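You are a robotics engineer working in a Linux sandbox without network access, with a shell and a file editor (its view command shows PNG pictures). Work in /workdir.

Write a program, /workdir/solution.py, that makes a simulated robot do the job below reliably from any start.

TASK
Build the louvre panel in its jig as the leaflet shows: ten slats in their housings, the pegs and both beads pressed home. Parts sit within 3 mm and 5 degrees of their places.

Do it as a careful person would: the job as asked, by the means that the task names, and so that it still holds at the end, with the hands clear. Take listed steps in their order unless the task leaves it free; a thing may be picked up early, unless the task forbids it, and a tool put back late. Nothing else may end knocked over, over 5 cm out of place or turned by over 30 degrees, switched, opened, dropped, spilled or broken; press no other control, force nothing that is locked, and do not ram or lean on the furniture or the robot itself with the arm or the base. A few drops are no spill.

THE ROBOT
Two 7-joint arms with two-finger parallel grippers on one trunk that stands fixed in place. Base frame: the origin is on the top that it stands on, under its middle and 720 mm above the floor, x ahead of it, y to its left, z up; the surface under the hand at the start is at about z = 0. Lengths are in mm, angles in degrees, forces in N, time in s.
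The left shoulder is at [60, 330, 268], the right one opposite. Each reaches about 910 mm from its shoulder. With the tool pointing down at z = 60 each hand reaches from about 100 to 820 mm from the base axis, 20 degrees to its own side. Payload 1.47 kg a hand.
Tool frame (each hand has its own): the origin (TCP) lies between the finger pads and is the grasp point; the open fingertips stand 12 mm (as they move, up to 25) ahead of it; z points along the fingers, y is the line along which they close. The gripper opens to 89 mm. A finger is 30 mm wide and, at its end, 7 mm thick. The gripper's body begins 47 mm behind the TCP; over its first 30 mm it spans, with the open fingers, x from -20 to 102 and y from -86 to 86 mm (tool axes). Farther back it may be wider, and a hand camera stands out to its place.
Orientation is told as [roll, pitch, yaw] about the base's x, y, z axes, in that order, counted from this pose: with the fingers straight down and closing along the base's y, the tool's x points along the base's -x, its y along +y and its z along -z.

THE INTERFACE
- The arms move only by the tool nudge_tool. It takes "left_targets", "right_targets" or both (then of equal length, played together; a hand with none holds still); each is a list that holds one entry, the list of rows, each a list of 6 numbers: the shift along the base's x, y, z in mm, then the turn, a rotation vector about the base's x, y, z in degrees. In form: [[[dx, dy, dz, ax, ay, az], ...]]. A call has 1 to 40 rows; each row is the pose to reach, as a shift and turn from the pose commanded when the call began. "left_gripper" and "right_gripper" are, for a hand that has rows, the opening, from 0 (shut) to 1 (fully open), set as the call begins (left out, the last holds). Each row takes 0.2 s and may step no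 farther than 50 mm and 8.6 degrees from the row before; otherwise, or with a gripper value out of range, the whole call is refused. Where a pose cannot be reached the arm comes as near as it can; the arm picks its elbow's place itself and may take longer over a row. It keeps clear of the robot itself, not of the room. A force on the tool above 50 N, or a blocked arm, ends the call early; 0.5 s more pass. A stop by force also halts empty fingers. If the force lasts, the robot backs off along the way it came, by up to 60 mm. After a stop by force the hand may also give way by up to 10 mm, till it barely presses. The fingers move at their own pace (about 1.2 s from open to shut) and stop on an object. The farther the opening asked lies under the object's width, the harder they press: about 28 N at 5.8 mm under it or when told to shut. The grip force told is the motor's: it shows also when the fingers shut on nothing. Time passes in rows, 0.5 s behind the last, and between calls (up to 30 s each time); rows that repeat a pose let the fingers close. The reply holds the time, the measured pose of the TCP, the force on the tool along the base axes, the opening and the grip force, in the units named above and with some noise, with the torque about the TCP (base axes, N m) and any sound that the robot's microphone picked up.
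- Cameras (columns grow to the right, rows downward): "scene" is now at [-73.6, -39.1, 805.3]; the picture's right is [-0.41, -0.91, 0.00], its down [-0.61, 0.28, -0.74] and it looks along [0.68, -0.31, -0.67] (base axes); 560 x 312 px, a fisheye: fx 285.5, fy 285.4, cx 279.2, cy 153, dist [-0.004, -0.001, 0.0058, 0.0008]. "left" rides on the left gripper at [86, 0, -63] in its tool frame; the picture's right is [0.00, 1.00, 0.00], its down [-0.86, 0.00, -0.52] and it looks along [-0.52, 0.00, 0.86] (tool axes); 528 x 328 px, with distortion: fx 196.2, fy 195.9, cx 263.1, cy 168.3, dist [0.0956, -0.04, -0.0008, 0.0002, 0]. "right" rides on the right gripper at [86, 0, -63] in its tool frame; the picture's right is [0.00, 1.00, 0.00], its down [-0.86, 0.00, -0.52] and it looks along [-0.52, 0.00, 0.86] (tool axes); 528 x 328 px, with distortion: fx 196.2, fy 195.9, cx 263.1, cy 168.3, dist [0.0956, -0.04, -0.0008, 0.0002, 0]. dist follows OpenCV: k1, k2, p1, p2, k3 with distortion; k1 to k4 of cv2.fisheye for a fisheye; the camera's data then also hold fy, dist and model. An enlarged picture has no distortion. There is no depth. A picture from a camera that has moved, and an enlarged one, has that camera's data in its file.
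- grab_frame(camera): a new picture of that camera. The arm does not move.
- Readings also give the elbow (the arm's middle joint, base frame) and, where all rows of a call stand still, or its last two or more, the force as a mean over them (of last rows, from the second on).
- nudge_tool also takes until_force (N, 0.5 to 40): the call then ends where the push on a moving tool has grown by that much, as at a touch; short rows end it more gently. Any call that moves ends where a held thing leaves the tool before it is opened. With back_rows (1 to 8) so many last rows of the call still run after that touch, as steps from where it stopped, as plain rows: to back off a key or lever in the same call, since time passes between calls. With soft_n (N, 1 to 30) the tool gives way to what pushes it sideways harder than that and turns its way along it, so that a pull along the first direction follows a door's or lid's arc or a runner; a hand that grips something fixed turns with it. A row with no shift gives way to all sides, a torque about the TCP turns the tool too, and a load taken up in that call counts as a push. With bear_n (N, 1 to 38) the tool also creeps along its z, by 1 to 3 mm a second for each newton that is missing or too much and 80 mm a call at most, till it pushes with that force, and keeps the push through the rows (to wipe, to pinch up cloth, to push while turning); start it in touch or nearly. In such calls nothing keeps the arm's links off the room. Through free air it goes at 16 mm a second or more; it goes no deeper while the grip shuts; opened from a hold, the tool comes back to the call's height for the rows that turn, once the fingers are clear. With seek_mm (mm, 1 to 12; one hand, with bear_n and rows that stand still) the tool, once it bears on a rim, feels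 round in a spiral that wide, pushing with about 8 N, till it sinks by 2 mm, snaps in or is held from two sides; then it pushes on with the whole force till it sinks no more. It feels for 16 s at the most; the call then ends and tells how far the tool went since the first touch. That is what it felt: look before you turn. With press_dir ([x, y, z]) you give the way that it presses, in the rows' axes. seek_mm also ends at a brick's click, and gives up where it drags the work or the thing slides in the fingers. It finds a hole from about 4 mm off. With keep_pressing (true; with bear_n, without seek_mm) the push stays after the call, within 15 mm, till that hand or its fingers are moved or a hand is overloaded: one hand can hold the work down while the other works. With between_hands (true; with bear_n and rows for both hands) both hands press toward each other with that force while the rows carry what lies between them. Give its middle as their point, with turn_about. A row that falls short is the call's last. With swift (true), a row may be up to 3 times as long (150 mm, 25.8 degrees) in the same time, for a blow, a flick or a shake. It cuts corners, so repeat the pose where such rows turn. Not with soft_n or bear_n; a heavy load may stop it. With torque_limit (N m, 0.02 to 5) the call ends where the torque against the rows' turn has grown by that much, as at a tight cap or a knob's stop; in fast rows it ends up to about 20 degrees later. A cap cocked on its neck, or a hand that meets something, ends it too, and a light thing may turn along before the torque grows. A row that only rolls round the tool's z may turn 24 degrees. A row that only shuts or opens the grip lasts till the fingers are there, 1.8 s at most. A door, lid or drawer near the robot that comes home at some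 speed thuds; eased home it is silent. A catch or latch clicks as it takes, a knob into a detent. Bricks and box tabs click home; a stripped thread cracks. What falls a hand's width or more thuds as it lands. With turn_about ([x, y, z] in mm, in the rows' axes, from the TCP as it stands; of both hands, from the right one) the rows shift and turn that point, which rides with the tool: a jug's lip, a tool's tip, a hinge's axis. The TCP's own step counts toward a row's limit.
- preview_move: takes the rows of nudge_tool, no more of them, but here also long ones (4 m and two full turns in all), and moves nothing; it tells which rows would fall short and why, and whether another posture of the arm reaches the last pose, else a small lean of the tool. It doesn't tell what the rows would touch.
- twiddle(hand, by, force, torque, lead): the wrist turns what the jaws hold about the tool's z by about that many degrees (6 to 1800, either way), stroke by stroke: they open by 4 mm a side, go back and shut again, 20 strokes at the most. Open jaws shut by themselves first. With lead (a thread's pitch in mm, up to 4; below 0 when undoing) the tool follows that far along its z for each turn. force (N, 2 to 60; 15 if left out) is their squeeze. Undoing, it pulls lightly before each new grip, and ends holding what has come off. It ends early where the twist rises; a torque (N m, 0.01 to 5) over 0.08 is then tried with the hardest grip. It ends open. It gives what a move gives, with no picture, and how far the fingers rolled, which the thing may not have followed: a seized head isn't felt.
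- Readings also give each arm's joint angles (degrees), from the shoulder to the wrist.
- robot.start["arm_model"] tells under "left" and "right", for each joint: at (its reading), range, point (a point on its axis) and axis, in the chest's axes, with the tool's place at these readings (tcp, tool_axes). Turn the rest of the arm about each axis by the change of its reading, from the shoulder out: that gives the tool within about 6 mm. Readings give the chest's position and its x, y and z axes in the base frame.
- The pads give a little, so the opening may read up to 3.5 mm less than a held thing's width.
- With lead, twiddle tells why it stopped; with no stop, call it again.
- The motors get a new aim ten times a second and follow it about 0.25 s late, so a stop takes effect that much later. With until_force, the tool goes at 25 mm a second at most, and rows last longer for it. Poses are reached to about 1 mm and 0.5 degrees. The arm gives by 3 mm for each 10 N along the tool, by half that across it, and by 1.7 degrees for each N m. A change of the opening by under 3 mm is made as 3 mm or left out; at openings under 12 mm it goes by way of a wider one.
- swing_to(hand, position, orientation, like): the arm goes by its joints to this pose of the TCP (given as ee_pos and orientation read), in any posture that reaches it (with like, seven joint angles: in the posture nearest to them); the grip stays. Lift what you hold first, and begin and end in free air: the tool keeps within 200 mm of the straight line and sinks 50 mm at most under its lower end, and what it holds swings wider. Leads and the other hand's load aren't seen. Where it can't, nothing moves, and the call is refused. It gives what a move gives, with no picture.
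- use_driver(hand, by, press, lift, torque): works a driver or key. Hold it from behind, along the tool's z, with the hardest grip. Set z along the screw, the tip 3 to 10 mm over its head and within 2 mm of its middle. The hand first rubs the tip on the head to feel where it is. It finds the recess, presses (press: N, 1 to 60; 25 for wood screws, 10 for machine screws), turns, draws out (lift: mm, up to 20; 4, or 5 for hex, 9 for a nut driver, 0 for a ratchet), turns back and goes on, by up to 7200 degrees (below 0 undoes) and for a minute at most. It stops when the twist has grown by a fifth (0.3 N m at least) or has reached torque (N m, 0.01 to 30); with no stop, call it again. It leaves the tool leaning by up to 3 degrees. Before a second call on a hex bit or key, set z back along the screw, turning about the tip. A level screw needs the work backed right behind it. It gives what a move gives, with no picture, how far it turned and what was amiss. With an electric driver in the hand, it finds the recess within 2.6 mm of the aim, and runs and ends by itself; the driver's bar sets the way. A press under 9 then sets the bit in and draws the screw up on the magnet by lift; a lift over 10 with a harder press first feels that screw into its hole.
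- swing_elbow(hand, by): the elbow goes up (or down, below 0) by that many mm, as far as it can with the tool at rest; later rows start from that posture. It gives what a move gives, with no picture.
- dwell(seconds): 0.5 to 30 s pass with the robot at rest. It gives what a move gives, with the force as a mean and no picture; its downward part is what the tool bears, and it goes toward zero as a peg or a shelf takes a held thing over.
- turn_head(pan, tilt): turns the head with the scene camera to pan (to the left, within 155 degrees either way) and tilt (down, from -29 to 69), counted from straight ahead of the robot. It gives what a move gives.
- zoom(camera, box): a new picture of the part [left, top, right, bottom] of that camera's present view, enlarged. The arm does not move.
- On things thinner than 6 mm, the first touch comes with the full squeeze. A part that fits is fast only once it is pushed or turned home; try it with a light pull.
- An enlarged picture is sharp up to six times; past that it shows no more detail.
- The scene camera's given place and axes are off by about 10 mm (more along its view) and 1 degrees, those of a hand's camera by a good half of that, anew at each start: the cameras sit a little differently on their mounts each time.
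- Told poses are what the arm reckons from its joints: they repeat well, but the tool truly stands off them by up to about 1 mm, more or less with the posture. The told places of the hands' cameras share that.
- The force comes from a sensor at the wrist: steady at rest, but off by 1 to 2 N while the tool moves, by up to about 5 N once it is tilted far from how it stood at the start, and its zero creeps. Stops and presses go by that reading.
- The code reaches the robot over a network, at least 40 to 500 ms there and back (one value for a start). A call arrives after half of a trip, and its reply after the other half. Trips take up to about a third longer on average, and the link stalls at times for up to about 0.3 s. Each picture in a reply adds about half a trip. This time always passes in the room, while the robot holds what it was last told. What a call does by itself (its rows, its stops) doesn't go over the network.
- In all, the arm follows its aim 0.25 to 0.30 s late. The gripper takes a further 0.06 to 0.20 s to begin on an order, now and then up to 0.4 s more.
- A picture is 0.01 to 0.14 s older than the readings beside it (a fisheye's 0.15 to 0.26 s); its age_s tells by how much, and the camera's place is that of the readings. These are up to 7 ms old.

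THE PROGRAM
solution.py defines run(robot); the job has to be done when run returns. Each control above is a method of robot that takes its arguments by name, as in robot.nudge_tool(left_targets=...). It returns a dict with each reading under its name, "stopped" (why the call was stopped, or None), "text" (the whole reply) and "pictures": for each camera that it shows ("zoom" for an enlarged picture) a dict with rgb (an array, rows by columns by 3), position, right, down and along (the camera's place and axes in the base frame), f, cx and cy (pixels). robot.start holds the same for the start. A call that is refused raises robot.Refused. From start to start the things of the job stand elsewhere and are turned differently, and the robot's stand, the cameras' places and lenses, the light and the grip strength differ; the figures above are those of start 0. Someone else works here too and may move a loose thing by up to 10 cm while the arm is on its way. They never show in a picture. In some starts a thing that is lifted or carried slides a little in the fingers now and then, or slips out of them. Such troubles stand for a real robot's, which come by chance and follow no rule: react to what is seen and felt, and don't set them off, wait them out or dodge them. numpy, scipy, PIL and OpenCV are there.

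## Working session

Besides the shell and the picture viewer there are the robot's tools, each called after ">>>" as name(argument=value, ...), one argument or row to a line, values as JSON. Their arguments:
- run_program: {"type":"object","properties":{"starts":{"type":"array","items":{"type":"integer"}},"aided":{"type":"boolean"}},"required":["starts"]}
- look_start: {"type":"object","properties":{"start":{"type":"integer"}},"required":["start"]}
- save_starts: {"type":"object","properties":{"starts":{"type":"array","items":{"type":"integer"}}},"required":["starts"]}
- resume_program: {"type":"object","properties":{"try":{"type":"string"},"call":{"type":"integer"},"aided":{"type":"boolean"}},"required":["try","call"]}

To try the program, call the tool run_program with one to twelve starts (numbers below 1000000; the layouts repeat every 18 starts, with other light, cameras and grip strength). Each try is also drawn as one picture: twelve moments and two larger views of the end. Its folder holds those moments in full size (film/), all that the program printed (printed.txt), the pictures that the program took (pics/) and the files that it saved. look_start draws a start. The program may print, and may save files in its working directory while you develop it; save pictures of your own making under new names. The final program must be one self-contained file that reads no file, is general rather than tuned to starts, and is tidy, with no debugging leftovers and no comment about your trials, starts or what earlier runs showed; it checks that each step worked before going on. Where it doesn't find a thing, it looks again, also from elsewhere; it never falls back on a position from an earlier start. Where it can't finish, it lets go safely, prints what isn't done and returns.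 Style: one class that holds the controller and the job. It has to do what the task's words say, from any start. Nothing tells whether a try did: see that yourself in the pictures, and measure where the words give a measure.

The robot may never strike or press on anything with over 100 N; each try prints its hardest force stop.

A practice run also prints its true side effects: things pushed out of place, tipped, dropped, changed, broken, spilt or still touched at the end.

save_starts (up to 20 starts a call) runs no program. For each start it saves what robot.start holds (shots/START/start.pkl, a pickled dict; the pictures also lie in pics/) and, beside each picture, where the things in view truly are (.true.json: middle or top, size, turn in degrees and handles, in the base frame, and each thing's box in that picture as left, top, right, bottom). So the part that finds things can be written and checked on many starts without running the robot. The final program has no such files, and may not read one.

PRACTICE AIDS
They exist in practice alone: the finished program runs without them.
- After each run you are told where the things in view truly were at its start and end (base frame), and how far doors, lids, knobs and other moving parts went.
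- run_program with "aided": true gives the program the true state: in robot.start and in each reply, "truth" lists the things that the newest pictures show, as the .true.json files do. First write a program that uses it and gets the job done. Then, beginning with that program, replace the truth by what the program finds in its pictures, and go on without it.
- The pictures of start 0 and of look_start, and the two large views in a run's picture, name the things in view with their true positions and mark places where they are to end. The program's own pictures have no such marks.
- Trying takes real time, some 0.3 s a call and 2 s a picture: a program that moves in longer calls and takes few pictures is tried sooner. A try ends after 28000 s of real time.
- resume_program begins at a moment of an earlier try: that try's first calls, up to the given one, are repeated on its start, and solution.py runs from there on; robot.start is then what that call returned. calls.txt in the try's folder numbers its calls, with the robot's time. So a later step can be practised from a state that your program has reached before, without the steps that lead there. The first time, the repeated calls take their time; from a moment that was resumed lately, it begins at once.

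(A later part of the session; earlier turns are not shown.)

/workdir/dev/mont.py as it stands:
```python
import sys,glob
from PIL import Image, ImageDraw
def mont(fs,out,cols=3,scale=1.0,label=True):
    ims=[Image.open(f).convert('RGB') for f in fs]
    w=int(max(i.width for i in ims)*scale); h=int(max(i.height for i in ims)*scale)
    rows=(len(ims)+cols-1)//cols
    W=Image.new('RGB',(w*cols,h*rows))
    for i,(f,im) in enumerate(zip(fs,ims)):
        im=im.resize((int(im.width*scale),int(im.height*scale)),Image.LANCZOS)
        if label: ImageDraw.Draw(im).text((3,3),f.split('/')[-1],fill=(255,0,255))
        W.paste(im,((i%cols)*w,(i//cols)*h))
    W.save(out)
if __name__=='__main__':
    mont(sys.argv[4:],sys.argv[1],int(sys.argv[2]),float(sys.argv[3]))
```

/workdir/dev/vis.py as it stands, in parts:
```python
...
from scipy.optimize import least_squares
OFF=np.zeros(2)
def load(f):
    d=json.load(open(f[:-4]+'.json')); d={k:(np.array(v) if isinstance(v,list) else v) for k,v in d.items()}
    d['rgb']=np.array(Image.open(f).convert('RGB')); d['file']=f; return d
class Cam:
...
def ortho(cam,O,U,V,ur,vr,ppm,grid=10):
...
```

```bash
cd /workdir/dev; sed -i 's/^OFF=np.zeros(2)/OFF=np.array([-.5,-.5])/' vis.py; cat > o1.py <<'EOF'
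from vis import *
cal=np.load('cal006.npy')
D='../runs/007_start1/pics/'
ims=[]
for f,y0 in (('030_zoom',80),('028_zoom',-50),('026_zoom',-180)):
    c=Cam(load(D+f+'.png'),cal)
    ims.append(ortho(c,[433,-127,0],[0,1,0],[0,0,-1],(y0,y0+110),(-54,-10),13,5))
cv2.imwrite('../pics/a.png',np.vstack(ims)[...,::-1])
EOF
python3 o1.py; cd ..; python3 dev/mont.py pics/b.png 3 1 runs/007_start1/pics/0{44,48,52,53,54,55,56,61,62,68,69,73,76,77,81}_*.png
```

```text
(no output)
```

View /workdir/pics/a.png

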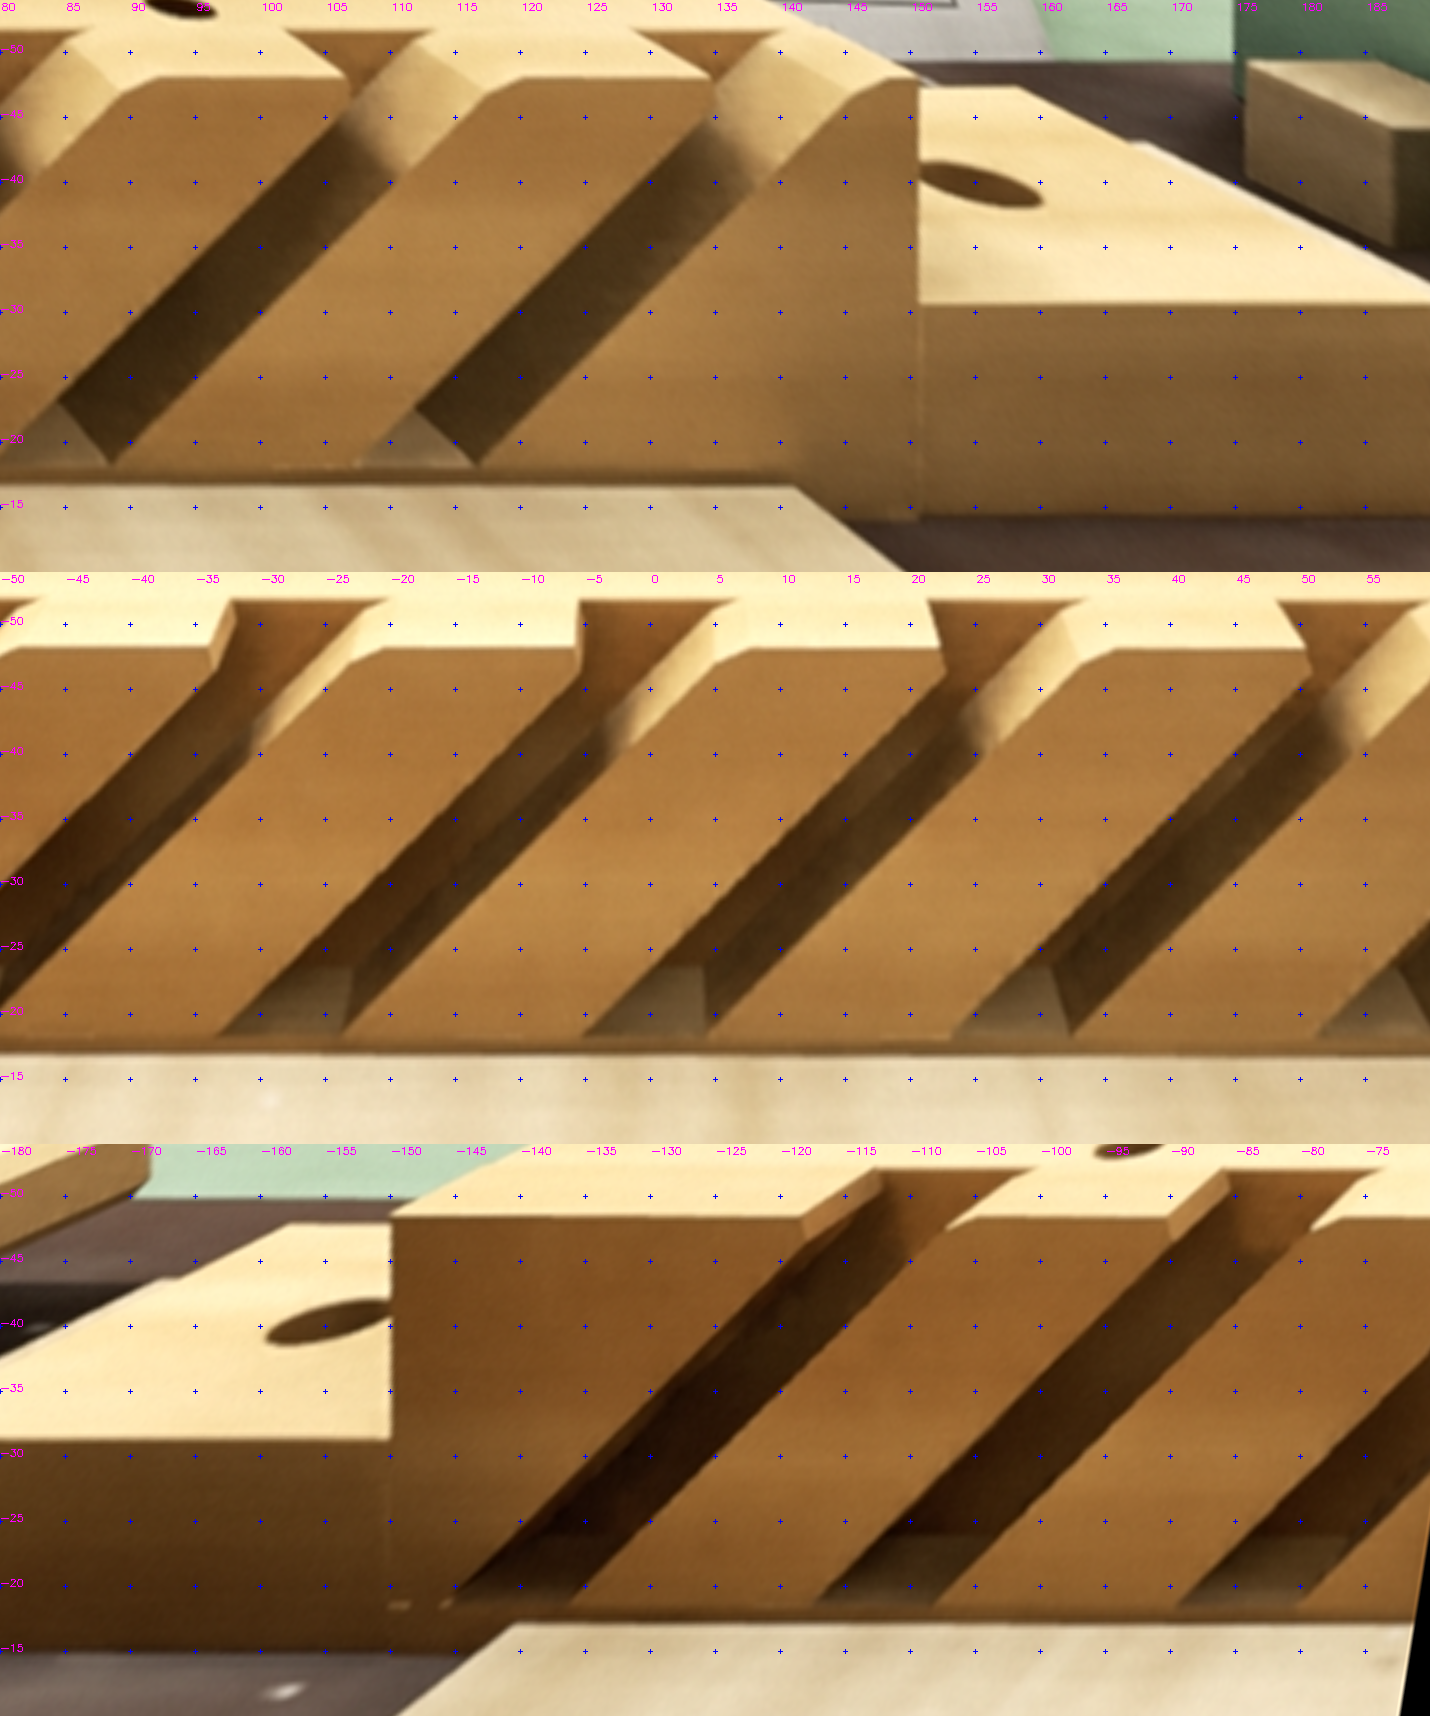

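View /workdir/pics/b.png

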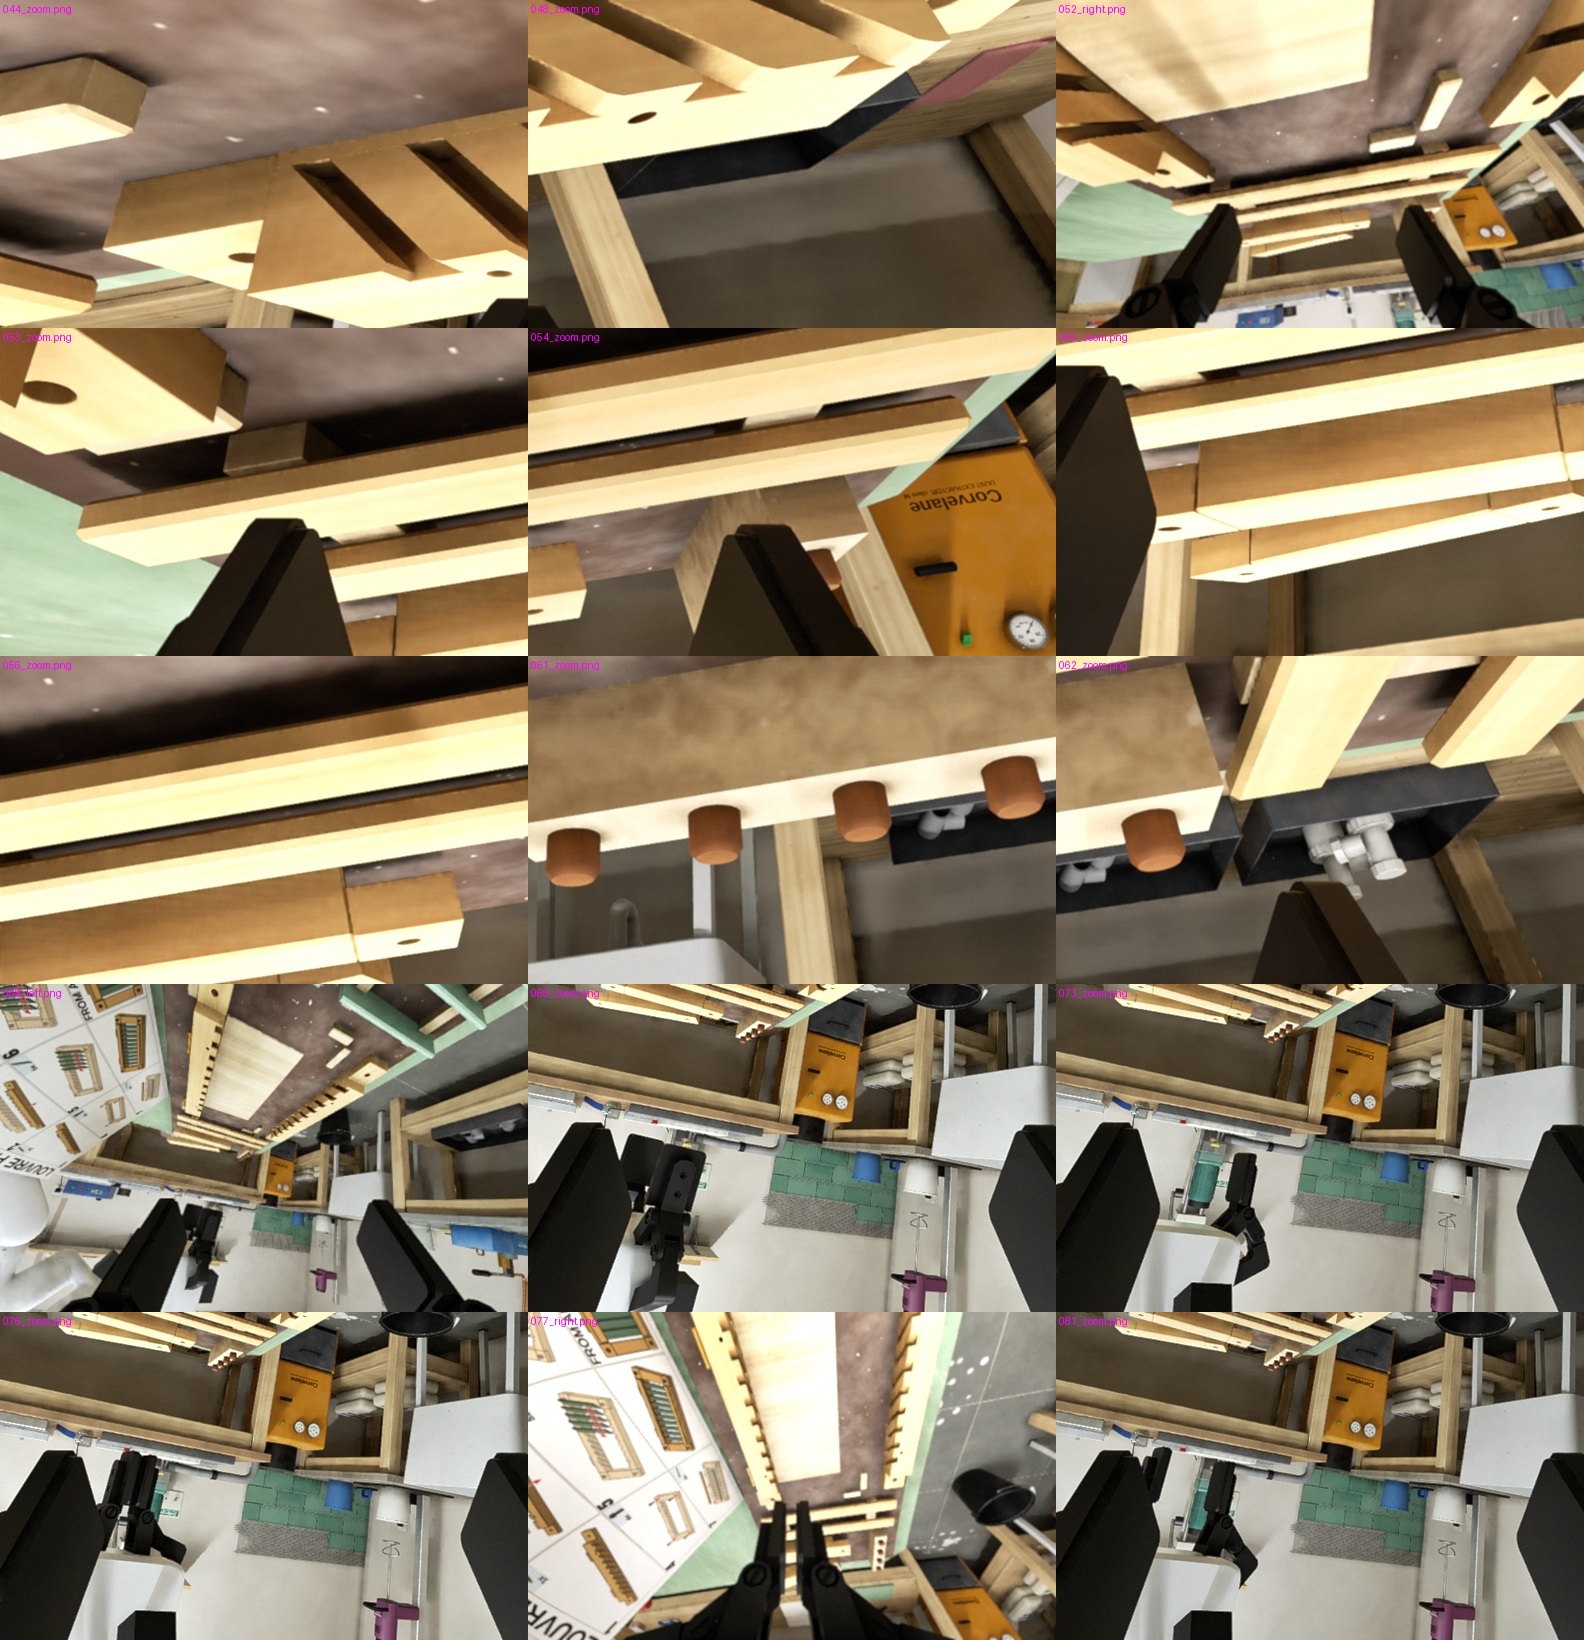

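```bash
cd /workdir/dev; cat > o1.py <<'EOF'
from vis import *
cal=np.load('cal006.npy')
D='../runs/006_start1/pics/'
def o(f,z,yr,xr,ppm=8,D=D): return ortho(Cam(load(D+f+'.png'),cal),[0,-127,z],[0,1,0],[1,0,0],yr,xr,ppm,5 if ppm>=8 else 10)
def stack(rows):
    rs=[]
    for r in rows:
        h=max(i.shape[0] for i in r); rs.append(np.hstack([np.pad(i,((0,h-i.shape[0]),(0,4),(0,0))) for i in r]))
    w=max(r.shape[1] for r in rs); return np.vstack([np.pad(r,((0,4),(0,w-r.shape[1]),(0,0))) for r in rs])
if __name__=='__main__':
  cv2.imwrite('../pics/a.png',stack([[o('011_zoom',49,(-155,-65),(388,440)),o('029_zoom',32,(-215,-135),(380,440))],
    [o('034_zoom',29,(-225,-140),(555,615)),o('030_zoom',49,(-385,-320),(520,575))],
    [o('019_zoom',49,(-50,40),(635,685)),o('034_zoom',15,(-225,-140),(555,615))]])[...,::-1])
EOF
python3 o1.py
```

```text
(no output)
```

View /workdir/pics/a.png

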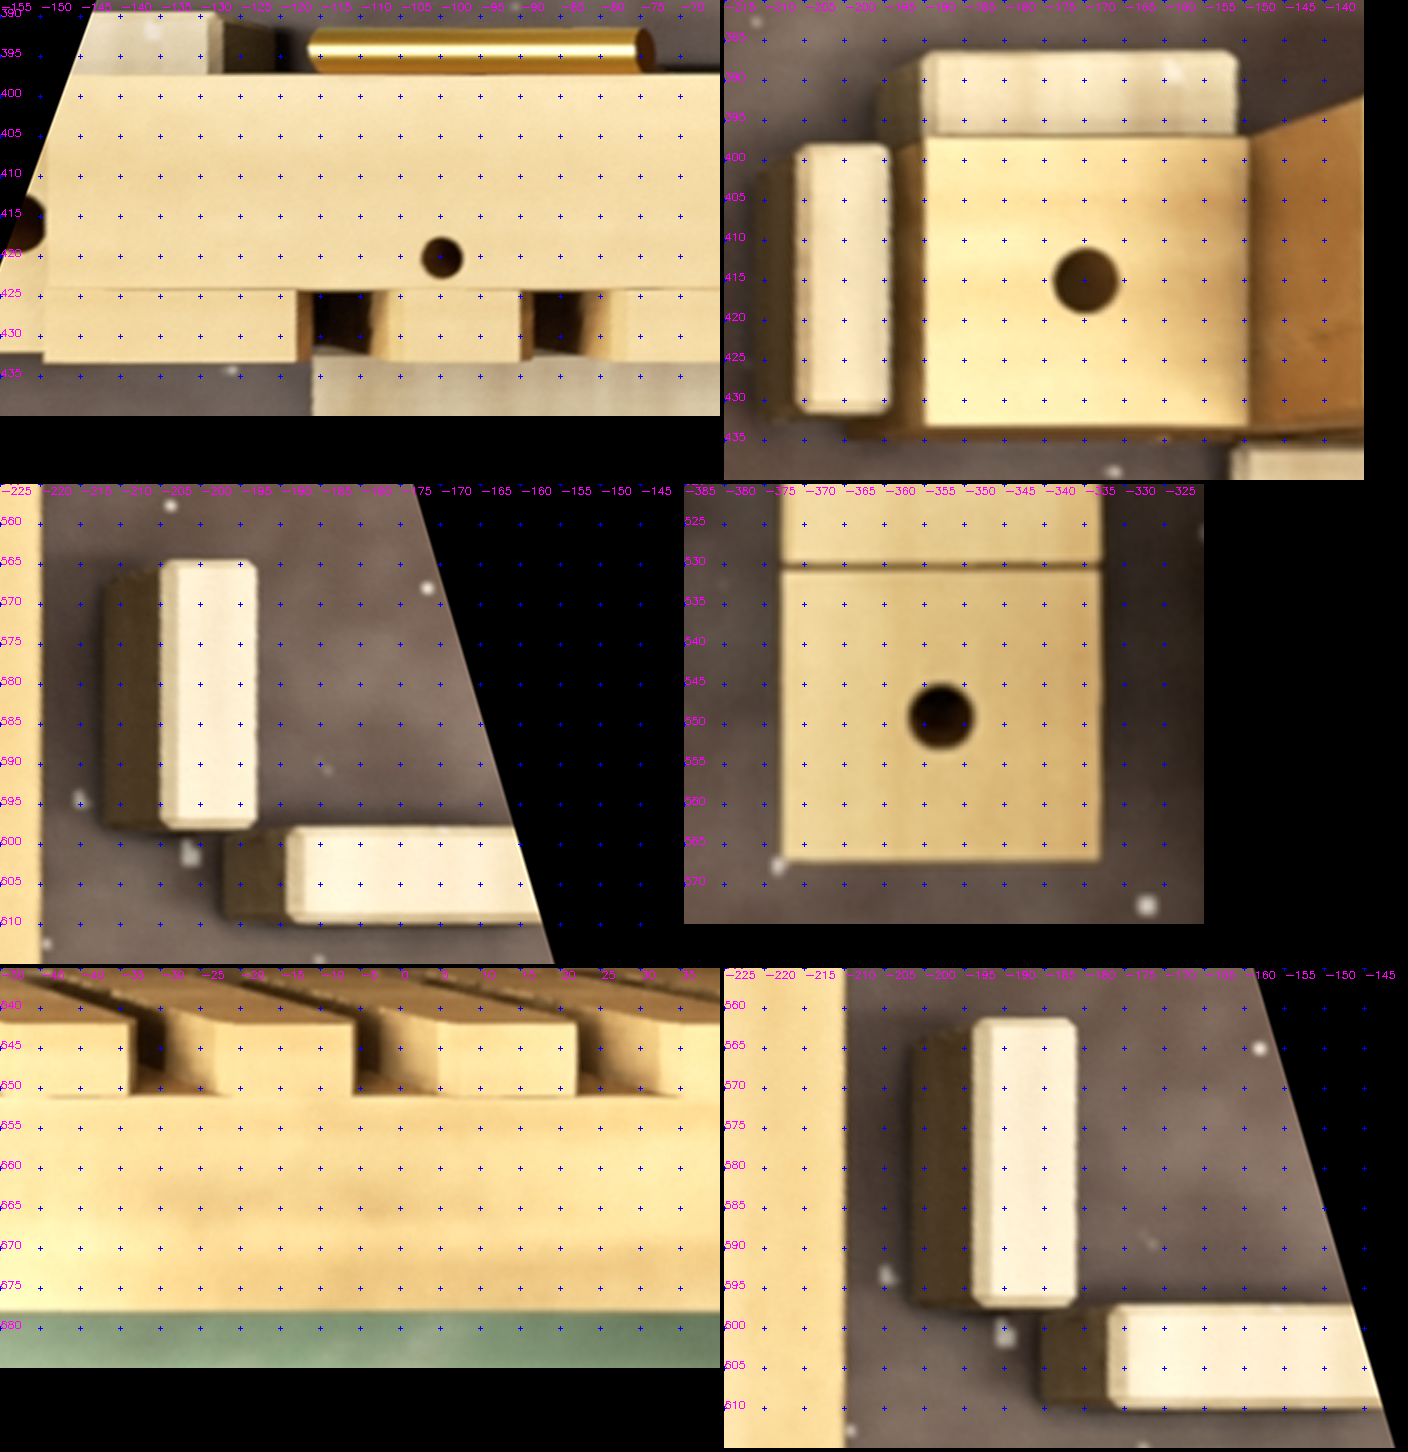

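```bash
cd /workdir; cat > dev/base.py <<'EOF'
import numpy as np, json
from scipy.spatial.transform import Rotation as Rot
np.set_printoptions(precision=2,suppress=True,linewidth=200)
def ori(rpy): return Rot.from_euler('xyz',rpy,degrees=True)
CAMP=np.array([-86,0,63.]); CAMR=np.array([0,1.,0]); CAMD=np.array([.856,0,.517]); CAMA=np.array([.517,0,-.856])
class B:
    def __init__(s,robot):
        s.r=robot; s.s=robot.start
    def p(s,h): return np.array(s.s[h+'_ee_pos'])
    def q(s,h): return ori(s.s[h+'_orientation'])
    def rep(s,h,tag=''):
        r=s.s
        extra=[l for l in r['text'].split('\n') if not l.startswith(('left','right','chest','head','clock')) or 'mean' in l]
        print(tag,h[0],r[h+'_ee_pos'],r[h+'_orientation'],'F',r[h+'_contact_force'],'T',r[h+'_torque'],'w',r[h+'_grip_width'],r[h+'_gripper_force'],'J',np.round(r[h+'_joint angles']).astype(int).tolist(),r['stopped'] or '',extra or '')
    def go(s,h,p=None,rpy=None,grip=None,step=45,hold=0,rv=None,d=None,tag='',**kw):
        if d is None: d=np.zeros(3) if p is None else np.array(p,float)-s.p(h)
        d=np.array(d,float)
        if rv is None: rv=np.zeros(3) if rpy is None else np.degrees(((rpy if isinstance(rpy,Rot) else ori(rpy))*s.q(h).inv()).as_rotvec())
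        rv=np.array(rv,float)
        n=max(1,int(np.ceil(max(np.linalg.norm(d)/step,np.linalg.norm(rv)/8))))
        rows=[[float(v) for v in list(d*(i+1)/n)+list(rv*(i+1)/n)] for i in range(n)]
        rows+=[rows[-1]]*hold
        a={h+'_targets':[rows]}; a.update(kw)
        if grip is not None: a[h+'_gripper']=grip/88.8
        s.s=s.r.nudge_tool(**a); s.rep(h,tag)
        return s.s
    def fine(s,h,p,rpy,n=2,**kw):
        for i in range(n): s.go(h,p,rpy,hold=1,**kw)
    def shot(s,h,pts=(),w=120):
        r=s.r.grab_frame(camera=h)
        for X in pts: s.zoomat(h,X,w)
        return r
    def zoomat(b,h,X,w):
        v=b.q(h).inv().apply(np.array(X,float)-b.p(h))-CAMP
        x,y=v@CAMR/(v@CAMA),v@CAMD/(v@CAMA); r=x*x+y*y; g=1+.0956*r-.04*r*r
        u,v=263+196*x*g,168+196*y*g; hh=w*328/528
        u=min(max(u,w/2),528-w/2); v=min(max(v,hh/2),328-hh/2)
        return b.r.zoom(camera=h,box=[u-w/2,v-hh/2,u+w/2,v+hh/2])
EOF
cat dev/base.py > solution.py; cat >> solution.py <<'EOF'
def run(robot):
    b=B(robot); h='right'
    b.go('left',[450,300,330],[0,0,90])
    b.go(h,[500,-127,250],[0,0,-90])
    b.go(h,[497,-127,100],[0,0,-179],hold=1)
    for w in (88.8,60,40,26,13,6,0):
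        b.go(h,[497,-127,50],[0,0,180],grip=w,hold=6)
        b.go(h,d=[0,0,-30],step=2,until_force=3,tag='touch%g'%w)
        print(b.s['text']) if w==0 else 0
        b.s=robot.dwell(seconds=0.5); b.rep(h,'dwell')
    b.go(h,[497,-127,120],[0,0,180],grip=60)
    b.fine(h,[660,-127,90],[0,0,-90],3)
    b.fine(h,[660,-127,54],[0,0,-90],2)
    b.go(h,grip=0,tag='grip')
    b.go(h,d=[0,0,30],hold=3,step=10,tag='lift')
    b.shot(h)
    b.fine(h,[579,-127,74],[0,0,-90],3)
    b.shot(h)
    b.go(h,d=[0,0,-24],step=2,until_force=6,tag='down')
    b.s=robot.dwell(seconds=0.5); b.rep(h,'dwell')
    b.go(h,grip=50,tag='open')
    b.go(h,d=[0,0,100],hold=1)
    r=b.shot(h); print([t for t in r['truth'] if 'stile' in t['name']])
    b.go(h,[467,-480,120],[0,0,180],grip=60)
    b.fine(h,[467,-480,54],[0,0,180],2)
    b.go(h,grip=0,tag='grip')
    b.go(h,d=[0,0,50],hold=3,step=10,tag='lift')
    b.shot(h)
    b.go(h,[497,43,104],[0,0,180])
    b.fine(h,[497,43,76],[0,0,180],2)
    b.shot(h)
    b.go(h,d=[0,0,-26],step=2,until_force=6,tag='down')
    b.s=robot.dwell(seconds=0.5); b.rep(h,'dwell')
    b.go(h,grip=50,tag='open')
    b.go(h,d=[0,0,100],hold=1)
    r=b.shot(h); print([t for t in r['truth'] if 'stile' in t['name'] or 'rail' in t['name']])
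EOF
```

```text
(no output)
```

>>> run_program(
  starts=[1],
  aided=true,
)

```text
start 1: the program ran to its end; ended at 91 s after 57 calls; force stops 0; side effects: none; picture: runs/008_start1/film.png
truly, at the start (base frame, mm): closing stile middle [660.0, -127.0, 32.0], turned 90.0 degrees; louvre rail middle [442.0, -576.0, 32.0], turned 109.0 degrees; louvre rail middle [467.0, -480.0, 32.0], turned 90.0 degrees; louvre slat middle [607.0, 118.0, 33.0], turned 90.0 degrees; louvre slat middle [607.0, 165.0, 33.0], turned 90.0 degrees; louvre slat middle [607.0, 212.0, 33.0], turned 90.0 degrees; louvre slat middle [607.0, 259.0, 33.0], turned 90.0 degrees; louvre slat middle [607.0, 306.0, 33.0], turned 90.0 degrees; louvre slat middle [437.0, 118.0, 33.0], turned 90.0 degrees; louvre slat middle [437.0, 165.0, 33.0], turned 90.0 degrees; louvre slat middle [437.0, 212.0, 33.0], turned 90.0 degrees; louvre slat middle [437.0, 259.0, 33.0], turned 90.0 degrees; louvre slat middle [437.0, 306.0, 33.0], turned 90.0 degrees; cover bead middle [522.0, -417.0, 26.0], turned -180.0 degrees; oak peg middle [637.0, -567.0, 39.0], turned 90.0 degrees; oak peg middle [637.0, -531.0, 39.0], turned 90.0 degrees
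truly, at the end (base frame, mm): closing stile middle [580.0, -127.0, 32.0], turned 90.0 degrees; louvre rail middle [442.0, -576.0, 32.0], turned 109.0 degrees; louvre rail middle [498.0, 44.0, 32.0], turned 90.0 degrees; louvre slat middle [607.0, 118.0, 33.0], turned 90.0 degrees; louvre slat middle [607.0, 165.0, 33.0], turned 90.0 degrees; louvre slat middle [607.0, 212.0, 33.0], turned 90.0 degrees; louvre slat middle [607.0, 259.0, 33.0], turned 90.0 degrees; louvre slat middle [607.0, 306.0, 33.0], turned 90.0 degrees; louvre slat middle [437.0, 118.0, 33.0], turned 90.0 degrees; louvre slat middle [437.0, 165.0, 33.0], turned 90.0 degrees; louvre slat middle [437.0, 212.0, 33.0], turned 90.0 degrees; louvre slat middle [437.0, 259.0, 33.0], turned 90.0 degrees; louvre slat middle [437.0, 306.0, 33.0], turned 90.0 degrees; cover bead middle [522.0, -417.0, 26.0], turned -180.0 degrees; oak peg middle [637.0, -567.0, 39.0], turned 90.0 degrees; oak peg middle [637.0, -531.0, 39.0], turned 90.0 degrees
 [0.4, -0.3, 179.8] F [-0.1, 0.0, 0.2] T [-0.01, -0.02, 0.0] w 60.3 0.0 J [14, 13, -34, 136, 12, 34, -29]  
 r [467.4, -479.9, 54.5] [-0.3, 0.1, 179.9] F [-0.3, -0.3, 0.3] T [0.04, -0.05, 0.0] w 60.3 0.1 J [14, 13, -33, 136, 13, 34, -30]  
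grip r [467.4, -479.8, 54.5] [-0.3, 0.1, 179.9] F [-0.3, -0.2, 0.4] T [0.08, -0.03, 0.01] w 39.6 27.9 J [14, 13, -33, 136, 13, 34, -30]  ['left_mean force: [-0.22, -0.18, 0.25]', 'right_mean force: [-0.26, -0.2, 0.44]']
lift r [467.6, -480.0, 103.8] [-0.2, 0.1, 179.9] F [-0.2, 0.0, -1.0] T [0.0, -0.03, 0.0] w 39.6 28.5 J [15, 5, -36, 134, 5, 42, -24]  ['left_mean force: [-0.24, -0.19, 0.25]', 'right_mean force: [-0.24, -0.04, -0.84]']
 r [496.8, 43.5, 104.7] [-0.1, 0.1, 179.9] F [0.6, -0.4, -1.1] T [0.06, 0.07, 0.01] w 39.6 28.2 J [49, 28, -9, 101, 6, 52, 37]  
 r [496.6, 42.2, 75.9] [0.2, 0.1, 179.9] F [0.0, -0.2, -1.0] T [0.03, 0.0, 0.0] w 39.6 28.2 J [48, 30, -9, 102, 6, 48, 37]  
 r [497.5, 43.5, 75.8] [0.1, -0.4, -179.6] F [-0.3, -0.1, -0.7] T [0.0, -0.04, 0.0] w 39.6 27.7 J [48, 31, -9, 101, 6, 49, 36]  
down r [497.7, 43.5, 54.4] [0.0, 0.0, -179.6] F [-0.4, -0.1, 0.6] T [0.02, -0.09, 0.0] w 39.6 27.4 J [48, 33, -8, 102, 6, 46, 36] stopped in row 13 (right hand): the force on the tool changed by as much as was asked; the commanded pose now lies on the row's line, as far along as the tool got ["stopped in row 13 (right hand): the force on the tool changed by as much as was asked; the commanded pose now lies on the row's line, as far along as the tool got"]
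dwell r [497.8, 43.5, 54.4] [0.0, 0.0, -179.6] F [-0.2, -0.4, 0.2] T [0.07, -0.08, 0.0] w 39.6 27.7 J [48, 33, -8, 102, 6, 46, 36]  ['left_mean force: [-0.21, -0.19, 0.24]', 'right_mean force: [-0.18, -0.21, 0.34]']
open r [497.8, 43.5, 54.4] [0.0, 0.0, -179.6] F [-0.3, -0.2, 0.1] T [0.02, -0.04, 0.0] w 50.0 0.1 J [48, 33, -8, 102, 6, 46, 36]  ['left_mean force: [-0.21, -0.16, 0.29]', 'right_mean force: [-0.21, -0.14, 0.16]']
 r [497.7, 43.4, 154.7] [0.0, 0.0, -179.6] F [-0.2, -0.5, -0.3] T [0.07, -0.03, 0.01] w 50.0 0.0 J [48, 24, -9, 98, 4, 58, 37]  
[{'name': 'closing stile', 'centre': [580.0, -127.0, 32.0], 'size': [380.0, 36.0, 34.0], 'yaw': 90.0, 'tilt': 0, 'foot_top_z': [15.0, 49.0]}, {'name': 'louvre rail', 'centre': [442.0, -576.0, 32.0], 'size': [40.0, 200.0, 34.0], 'yaw': 109.0, 'tilt': 0, 'foot_top_z': [15.0, 49.0]}, {'name': 'louvre rail', 'centre': [498.0, 44.0, 32.0], 'size': [40.0, 200.0, 34.0], 'yaw': 90.0, 'tilt': 0, 'foot_top_z': [15.0, 49.0]}]
```

```bash
cd /workdir; cat runs/008_start1/printed.txt | cut -c1-330
```

```text
 l [449.9, 300.4, 330.1] [0.2, 0.2, 90.0] F [-0.3, -0.4, 0.2] T [0.06, -0.05, -0.01] w 88.8 0.0 J [36, -19, -27, 117, -8, 80, -78]  
 r [500.3, -127.5, 250.3] [0.0, -0.2, -90.4] F [-0.3, -0.2, 0.2] T [0.02, -0.05, 0.0] w 88.8 0.0 J [48, 2, -23, 111, 1, 67, -66]  
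 r [496.7, -126.8, 99.2] [0.0, 0.0, -178.5] F [-0.1, -0.3, 0.3] T [0.04, -0.01, 0.0] w 88.8 0.0 J [53, 14, -29, 124, 10, 44, 16]  
 r [496.6, -126.6, 50.0] [0.2, 0.4, 179.9] F [-0.1, -0.1, 0.1] T [0.02, -0.01, 0.0] w 88.8 0.1 J [51, 20, -26, 126, 14, 36, 15]  ['left_mean force: [-0.36, -0.35, 0.16]', 'right_mean force: [0.12, -0.11, -0.08]']
touch88.8 r [497.3, -127.0, 30.1] [0.1, 0.4, 179.9] F [-0.1, -0.6, 1.0] T [0.04, 0.01, 0.01] w 88.8 0.0 J [50, 23, -24, 126, 16, 34, 13] stopped in row 12 (right hand): the force on the tool changed by as much as was asked; the commanded pose now lies on the row's line, as far along as the tool got ["stopped in row 12 (right han
dwell r [497.3, -126.8, 30.2] [0.1, 0.4, 179.9] F [0.2, -0.3, 0.8] T [0.02, 0.02, 0.0] w 88.8 0.1 J [50, 23, -24, 126, 16, 34, 13]  ['left_mean force: [-0.31, -0.36, 0.17]', 'right_mean force: [0.14, -0.45, 0.68]']
 r [496.5, -126.9, 50.1] [0.0, -0.1, 179.9] F [-0.1, 0.0, -0.1] T [0.01, -0.01, 0.0] w 59.9 0.1 J [50, 20, -26, 125, 15, 37, 15]  ['left_mean force: [-0.32, -0.34, 0.18]', 'right_mean force: [-0.2, -0.17, -0.01]']
touch60 r [496.9, -127.2, 39.2] [0.0, -0.1, 179.9] F [-0.1, 0.1, 0.2] T [-0.02, 0.02, 0.0] w 59.9 0.7 J [50, 22, -25, 125, 16, 36, 14] stopped in row 7 (right hand): the force on the tool changed by as much as was asked; the commanded pose now lies on the row's line, as far along as the tool got ["stopped in row 7 (right hand): 
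dwell r [497.0, -127.2, 39.2] [0.0, -0.1, 179.9] F [-0.1, 0.0, 0.0] T [0.0, -0.01, 0.0] w 59.9 0.1 J [50, 22, -25, 125, 16, 36, 14]  ['left_mean force: [-0.33, -0.33, 0.18]', 'right_mean force: [-0.14, -0.06, 0.12]']
 r [496.3, -127.3, 49.9] [0.0, -0.1, 179.9] F [0.0, 0.0, -0.3] T [-0.01, -0.01, 0.0] w 40.0 0.1 J [50, 20, -25, 125, 14, 37, 15]  ['left_mean force: [-0.33, -0.31, 0.16]', 'right_mean force: [-0.18, -0.12, -0.29]']
touch40 r [496.6, -126.6, 42.2] [0.0, -0.1, 179.9] F [-0.3, 0.0, 0.7] T [-0.01, -0.02, 0.01] w 40.0 0.1 J [50, 22, -25, 125, 15, 36, 14] stopped in row 6 (right hand): the force on the tool changed by as much as was asked; the commanded pose now lies on the row's line, as far along as the tool got ["stopped in row 6 (right hand)
dwell r [496.6, -126.5, 42.3] [0.0, -0.1, 179.9] F [-0.1, -0.3, 0.3] T [0.03, -0.01, 0.0] w 40.0 0.0 J [50, 22, -25, 125, 15, 36, 14]  ['left_mean force: [-0.32, -0.3, 0.17]', 'right_mean force: [-0.1, -0.27, 0.39]']
 r [497.2, -127.5, 49.8] [0.0, -0.1, -179.9] F [-0.1, -0.1, -0.2] T [0.02, -0.02, 0.0] w 25.9 0.0 J [50, 20, -25, 125, 14, 37, 14]  ['left_mean force: [-0.33, -0.29, 0.15]', 'right_mean force: [0.04, -0.06, -0.12]']
touch26 r [497.4, -127.7, 43.2] [0.0, -0.1, -179.9] F [-0.1, 0.1, 0.8] T [-0.03, 0.01, 0.01] w 25.9 0.1 J [49, 21, -25, 125, 15, 36, 14] stopped in row 5 (right hand): the force on the tool changed by as much as was asked; the commanded pose now lies on the row's line, as far along as the tool got ["stopped in row 5 (right hand)
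dwell r [497.4, -127.7, 43.2] [0.0, -0.1, -179.9] F [-0.2, 0.2, 0.5] T [-0.04, -0.01, 0.01] w 25.9 0.0 J [49, 21, -25, 125, 15, 36, 14]  ['left_mean force: [-0.37, -0.28, 0.17]', 'right_mean force: [-0.21, 0.09, 0.62]']
 r [496.8, -126.4, 50.0] [0.0, -0.1, -179.9] F [0.1, -0.2, -0.2] T [0.01, 0.02, 0.0] w 12.9 0.1 J [50, 20, -25, 125, 14, 37, 15]  ['left_mean force: [-0.39, -0.23, 0.16]', 'right_mean force: [-0.02, -0.16, -0.03]']
touch13 r [496.8, -126.6, 43.1] [0.0, -0.1, -179.9] F [-0.1, -0.1, 0.9] T [0.01, 0.01, 0.01] w 12.9 0.0 J [49, 21, -24, 125, 15, 36, 14] stopped in row 6 (right hand): the force on the tool changed by as much as was asked; the commanded pose now lies on the row's line, as far along as the tool got ["stopped in row 6 (right hand)
dwell r [496.8, -126.6, 43.1] [0.0, -0.1, -179.9] F [-0.2, 0.2, 0.5] T [-0.04, 0.0, 0.0] w 12.9 0.0 J [49, 21, -24, 125, 15, 36, 14]  ['left_mean force: [-0.35, -0.23, 0.18]', 'right_mean force: [-0.22, 0.05, 0.66]']
 r [496.4, -126.9, 49.5] [0.2, 0.4, -179.9] F [0.0, -0.2, -0.1] T [0.02, 0.0, 0.0] w 5.9 0.1 J [50, 20, -25, 126, 14, 36, 15]  ['left_mean force: [-0.35, -0.21, 0.18]', 'right_mean force: [-0.08, -0.13, 0.11]']
touch6 r [496.7, -127.0, 43.1] [0.2, 0.4, -179.9] F [-0.5, 0.0, 0.9] T [-0.02, -0.04, 0.01] w 5.9 0.1 J [50, 21, -24, 126, 14, 35, 15] stopped in row 6 (right hand): the force on the tool changed by as much as was asked; the commanded pose now lies on the row's line, as far along as the tool got ["stopped in row 6 (right hand): 
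dwell r [496.7, -127.0, 43.2] [0.2, 0.4, -179.9] F [-0.4, -0.1, 0.8] T [0.0, -0.05, 0.01] w 5.9 0.0 J [50, 21, -24, 126, 14, 35, 15]  ['left_mean force: [-0.33, -0.23, 0.18]', 'right_mean force: [-0.33, -0.14, 0.61]']
 r [497.5, -127.0, 50.1] [-0.2, -0.2, 179.7] F [-0.2, -0.2, -0.2] T [0.02, -0.03, 0.0] w 0.0 23.1 J [49, 20, -25, 125, 14, 37, 15]  ['left_mean force: [-0.32, -0.22, 0.16]', 'right_mean force: [-0.24, -0.19, -0.02]']
touch0 r [497.4, -126.5, 42.3] [-0.2, -0.2, 179.7] F [-0.4, -0.2, 0.9] T [0.0, -0.02, 0.0] w 0.0 21.8 J [49, 22, -24, 125, 15, 36, 14] stopped in row 6 (right hand): the force on the tool changed by as much as was asked; the commanded pose now lies on the row's line, as far along as the tool got ["stopped in row 6 (right hand): 
clock: 44.6
left_ee_pos: [449.7, 300.2, 330.2]
left_orientation: [0.2, 0.1, 89.8]
left_contact_force: [-0.1, -0.3, 0.2]
left_torque: [0.05, -0.03, -0.01]
left_grip_width: 88.8
left_gripper_force: 0.0
left_joint angles: [36.5, -19.4, -26.9, 117.4, -8.6, 80.3, -77.8]
left_elbow: [30.9, 381.1, 560.2]
right_ee_pos: [497.4, -126.5, 42.3]
right_orientation: [-0.2, -0.2, 179.7]
right_contact_force: [-0.4, -0.2, 0.9]
right_torque: [0.0, -0.02, 0.0]
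right_grip_width: 0.0
right_gripper_force: 21.8
right_joint angles: [48.9, 21.5, -24.0, 125.3, 15.1, 36.0, 14.4]
right_elbow: [176.0, -229.8, 522.9]
right joints allow a turn about the tool's z of: [190.0, -240.0]
chest position: [0.1, -0.1, 268.1]
chest axes: [[1.0, 0.0, 0.0], [0.0, 1.0, 0.0], [0.0, 0.0, 1.0]]
head pan, tilt: [-12.8, 30.9]
stopped in row 6 (right hand): the force on the tool changed by as much as was asked; the commanded pose now lies on the row's line, as far along as the tool got
dwell r [497.5, -126.5, 42.3] [-0.2, -0.2, 179.7] F [-0.1, -0.1, 0.4] T [0.01, -0.01, 0.0] w 0.0 23.0 J [49, 22, -24, 125, 15, 36, 14]  ['left_mean force: [-0.31, -0.21, 0.19]', 'right_mean force: [-0.34, -0.03, 0.48]']
 r [496.9, -127.7, 120.0] [-0.1, 0.0, -179.7] F [0.1, 0.1, -0.1] T [-0.02, 0.02, 0.0] w 59.6 0.0 J [51, 12, -27, 123, 7, 47, 19]  
 r [659.6, -126.7, 90.5] [0.0, 0.3, -90.1] F [0.1, -0.2, 0.0] T [0.03, 0.02, 0.0] w 59.6 0.1 J [26, 40, -10, 83, 8, 57, -76]  
 r [660.5, -127.0, 89.4] [-0.1, -0.2, -90.1] F [0.0, -0.2, -0.1] T [0.03, 0.01, 0.0] w 59.6 0.1 J [26, 41, -10, 83, 8, 57, -76]  
 r [659.6, -126.7, 90.5] [-0.1, -0.2, -90.1] F [-0.2, -0.2, -0.1] T [0.03, -0.02, 0.0] w 59.6 0.1 J [26, 40, -10, 83, 8, 57, -75]  
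 r [660.0, -127.2, 53.5] [0.0, 0.3, -89.6] F [0.1, 0.0, -0.2] T [-0.01, 0.02, 0.0] w 59.6 0.1 J [26, 43, -9, 84, 8, 53, -76]  
 r [660.1, -127.2, 53.7] [0.4, -0.3, -90.1] F [-0.1, 0.0, 0.3] T [0.0, -0.02, 0.0] w 59.6 0.1 J [26, 43, -10, 85, 8, 52, -76]  
grip r [659.8, -127.0, 54.8] [0.4, -0.3, -90.1] F [-1.0, -0.5, 2.6] T [0.04, 0.0, 0.03] w 35.9 28.0 J [26, 43, -10, 85, 8, 53, -76]  ['left_mean force: [-0.29, -0.21, 0.16]', 'right_mean force: [-0.61, -0.26, 1.38]']
lift r [659.8, -127.2, 84.3] [0.4, -0.3, -90.1] F [-0.1, 0.1, -1.8] T [-0.02, -0.01, 0.0] w 35.9 28.2 J [26, 40, -10, 84, 7, 56, -75]  ['left_mean force: [-0.29, -0.18, 0.18]', 'right_mean force: [-0.07, -0.01, -1.58]']
 r [578.8, -127.2, 73.7] [-0.4, 0.0, -90.1] F [0.0, 0.2, -1.7] T [-0.03, 0.0, 0.01] w 35.9 27.5 J [29, 28, -9, 106, 6, 46, -73]  
 r [579.6, -126.3, 74.1] [0.1, -0.1, -90.1] F [0.0, -0.1, -1.8] T [0.01, 0.0, 0.0] w 35.9 27.5 J [30, 28, -9, 106, 6, 46, -72]  
 r [579.2, -127.3, 74.3] [0.1, 0.4, -90.1] F [-0.3, 0.0, -1.9] T [-0.01, -0.05, 0.0] w 35.9 28.1 J [31, 28, -11, 107, 8, 46, -74]  
down r [578.8, -127.2, 55.0] [0.3, -0.2, -90.0] F [-0.3, -0.1, -1.9] T [0.01, -0.03, 0.0] w 35.9 28.2 J [31, 30, -11, 107, 7, 43, -73] stopped in row 12 (right hand): the force on the tool changed by as much as was asked; the commanded pose now lies on the row's line, as far along as the tool got ["stopped in row 12 (right hand)
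dwell r [578.9, -127.1, 55.0] [0.4, -0.1, -90.0] F [-0.2, 0.6, -0.2] T [-0.24, -0.01, -0.01] w 35.9 27.4 J [31, 30, -10, 108, 7, 43, -73]  ['left_mean force: [-0.24, -0.16, 0.24]', 'right_mean force: [-0.39, 0.35, -0.75]']
open r [579.2, -127.3, 55.0] [0.0, 0.3, -90.0] F [-0.3, -0.2, 0.2] T [0.03, -0.05, 0.01] w 50.3 0.1 J [31, 30, -10, 107, 8, 44, -74]  ['left_mean force: [-0.24, -0.17, 0.24]', 'right_mean force: [-0.25, 0.15, 0.09]']
 r [579.0, -127.2, 155.2] [0.0, 0.3, -90.0] F [-0.2, 0.0, -0.1] T [0.0, -0.02, 0.0] w 50.3 0.1 J [31, 21, -11, 103, 5, 57, -72]  
[{'name': 'closing stile', 'centre': [580.0, -127.0, 32.0], 'size': [380.0, 36.0, 34.0], 'yaw': 90.0, 'tilt': 0, 'foot_top_z': [15.0, 49.0]}]
 r [466.1, -480.4, 119.1] [-0.1, 0.1, -179.7] F [-0.1, -0.2, -0.2] T [0.02, 0.0, 0.01] w 60.3 0.1 J [12, 2, -32, 134, 2, 44, -22]  
 r [467.2, -479.9, 54.3] [0.4, -0.3, 179.8] F [-0.1, 0.0, 0.2] T [-0.01, -0.02, 0.0] w 60.3 0.0 J [14, 13, -34, 136, 12, 34, -29]  
 r [467.4, -479.9, 54.5] [-0.3, 0.1, 179.9] F [-0.3, -0.3, 0.3] T [0.04, -0.05, 0.0] w 60.3 0.1 J [14, 13, -33, 136, 13, 34, -30]  
grip r [467.4, -479.8, 54.5] [-0.3, 0.1, 179.9] F [-0.3, -0.2, 0.4] T [0.08, -0.03, 0.01] w 39.6 27.9 J [14, 13, -33, 136, 13, 34, -30]  ['left_mean force: [-0.22, -0.18, 0.25]', 'right_mean force: [-0.26, -0.2, 0.44]']
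lift r [467.6, -480.0, 103.8] [-0.2, 0.1, 179.9] F [-0.2, 0.0, -1.0] T [0.0, -0.03, 0.0] w 39.6 28.5 J [15, 5, -36, 134, 5, 42, -24]  ['left_mean force: [-0.24, -0.19, 0.25]', 'right_mean force: [-0.24, -0.04, -0.84]']
 r [496.8, 43.5, 104.7] [-0.1, 0.1, 179.9] F [0.6, -0.4, -1.1] T [0.06, 0.07, 0.01] w 39.6 28.2 J [49, 28, -9, 101, 6, 52, 37]  
 r [496.6, 42.2, 75.9] [0.2, 0.1, 179.9] F [0.0, -0.2, -1.0] T [0.03, 0.0, 0.0] w 39.6 28.2 J [48, 30, -9, 102, 6, 48, 37]  
 r [497.5, 43.5, 75.8] [0.1, -0.4, -179.6] F [-0.3, -0.1, -0.7] T [0.0, -0.04, 0.0] w 39.6 27.7 J [48, 31, -9, 101, 6, 49, 36]  
down r [497.7, 43.5, 54.4] [0.0, 0.0, -179.6] F [-0.4, -0.1, 0.6] T [0.02, -0.09, 0.0] w 39.6 27.4 J [48, 33, -8, 102, 6, 46, 36] stopped in row 13 (right hand): the force on the tool changed by as much as was asked; the commanded pose now lies on the row's line, as far along as the tool got ["stopped in row 13 (right hand): the
dwell r [497.8, 43.5, 54.4] [0.0, 0.0, -179.6] F [-0.2, -0.4, 0.2] T [0.07, -0.08, 0.0] w 39.6 27.7 J [48, 33, -8, 102, 6, 46, 36]  ['left_mean force: [-0.21, -0.19, 0.24]', 'right_mean force: [-0.18, -0.21, 0.34]']
open r [497.8, 43.5, 54.4] [0.0, 0.0, -179.6] F [-0.3, -0.2, 0.1] T [0.02, -0.04, 0.0] w 50.0 0.1 J [48, 33, -8, 102, 6, 46, 36]  ['left_mean force: [-0.21, -0.16, 0.29]', 'right_mean force: [-0.21, -0.14, 0.16]']
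 r [497.7, 43.4, 154.7] [0.0, 0.0, -179.6] F [-0.2, -0.5, -0.3] T [0.07, -0.03, 0.01] w 50.0 0.0 J [48, 24, -9, 98, 4, 58, 37]  
[{'name': 'closing stile', 'centre': [580.0, -127.0, 32.0], 'size': [380.0, 36.0, 34.0], 'yaw': 90.0, 'tilt': 0, 'foot_top_z': [15.0, 49.0]}, {'name': 'louvre rail', 'centre': [442.0, -576.0, 32.0], 'size': [40.0, 200.0, 34.0], 'yaw': 109.0, 'tilt': 0, 'foot_top_z': [15.0, 49.0]}, {'name': 'louvre rail', 'centre': [498.0, 44.0, 
```

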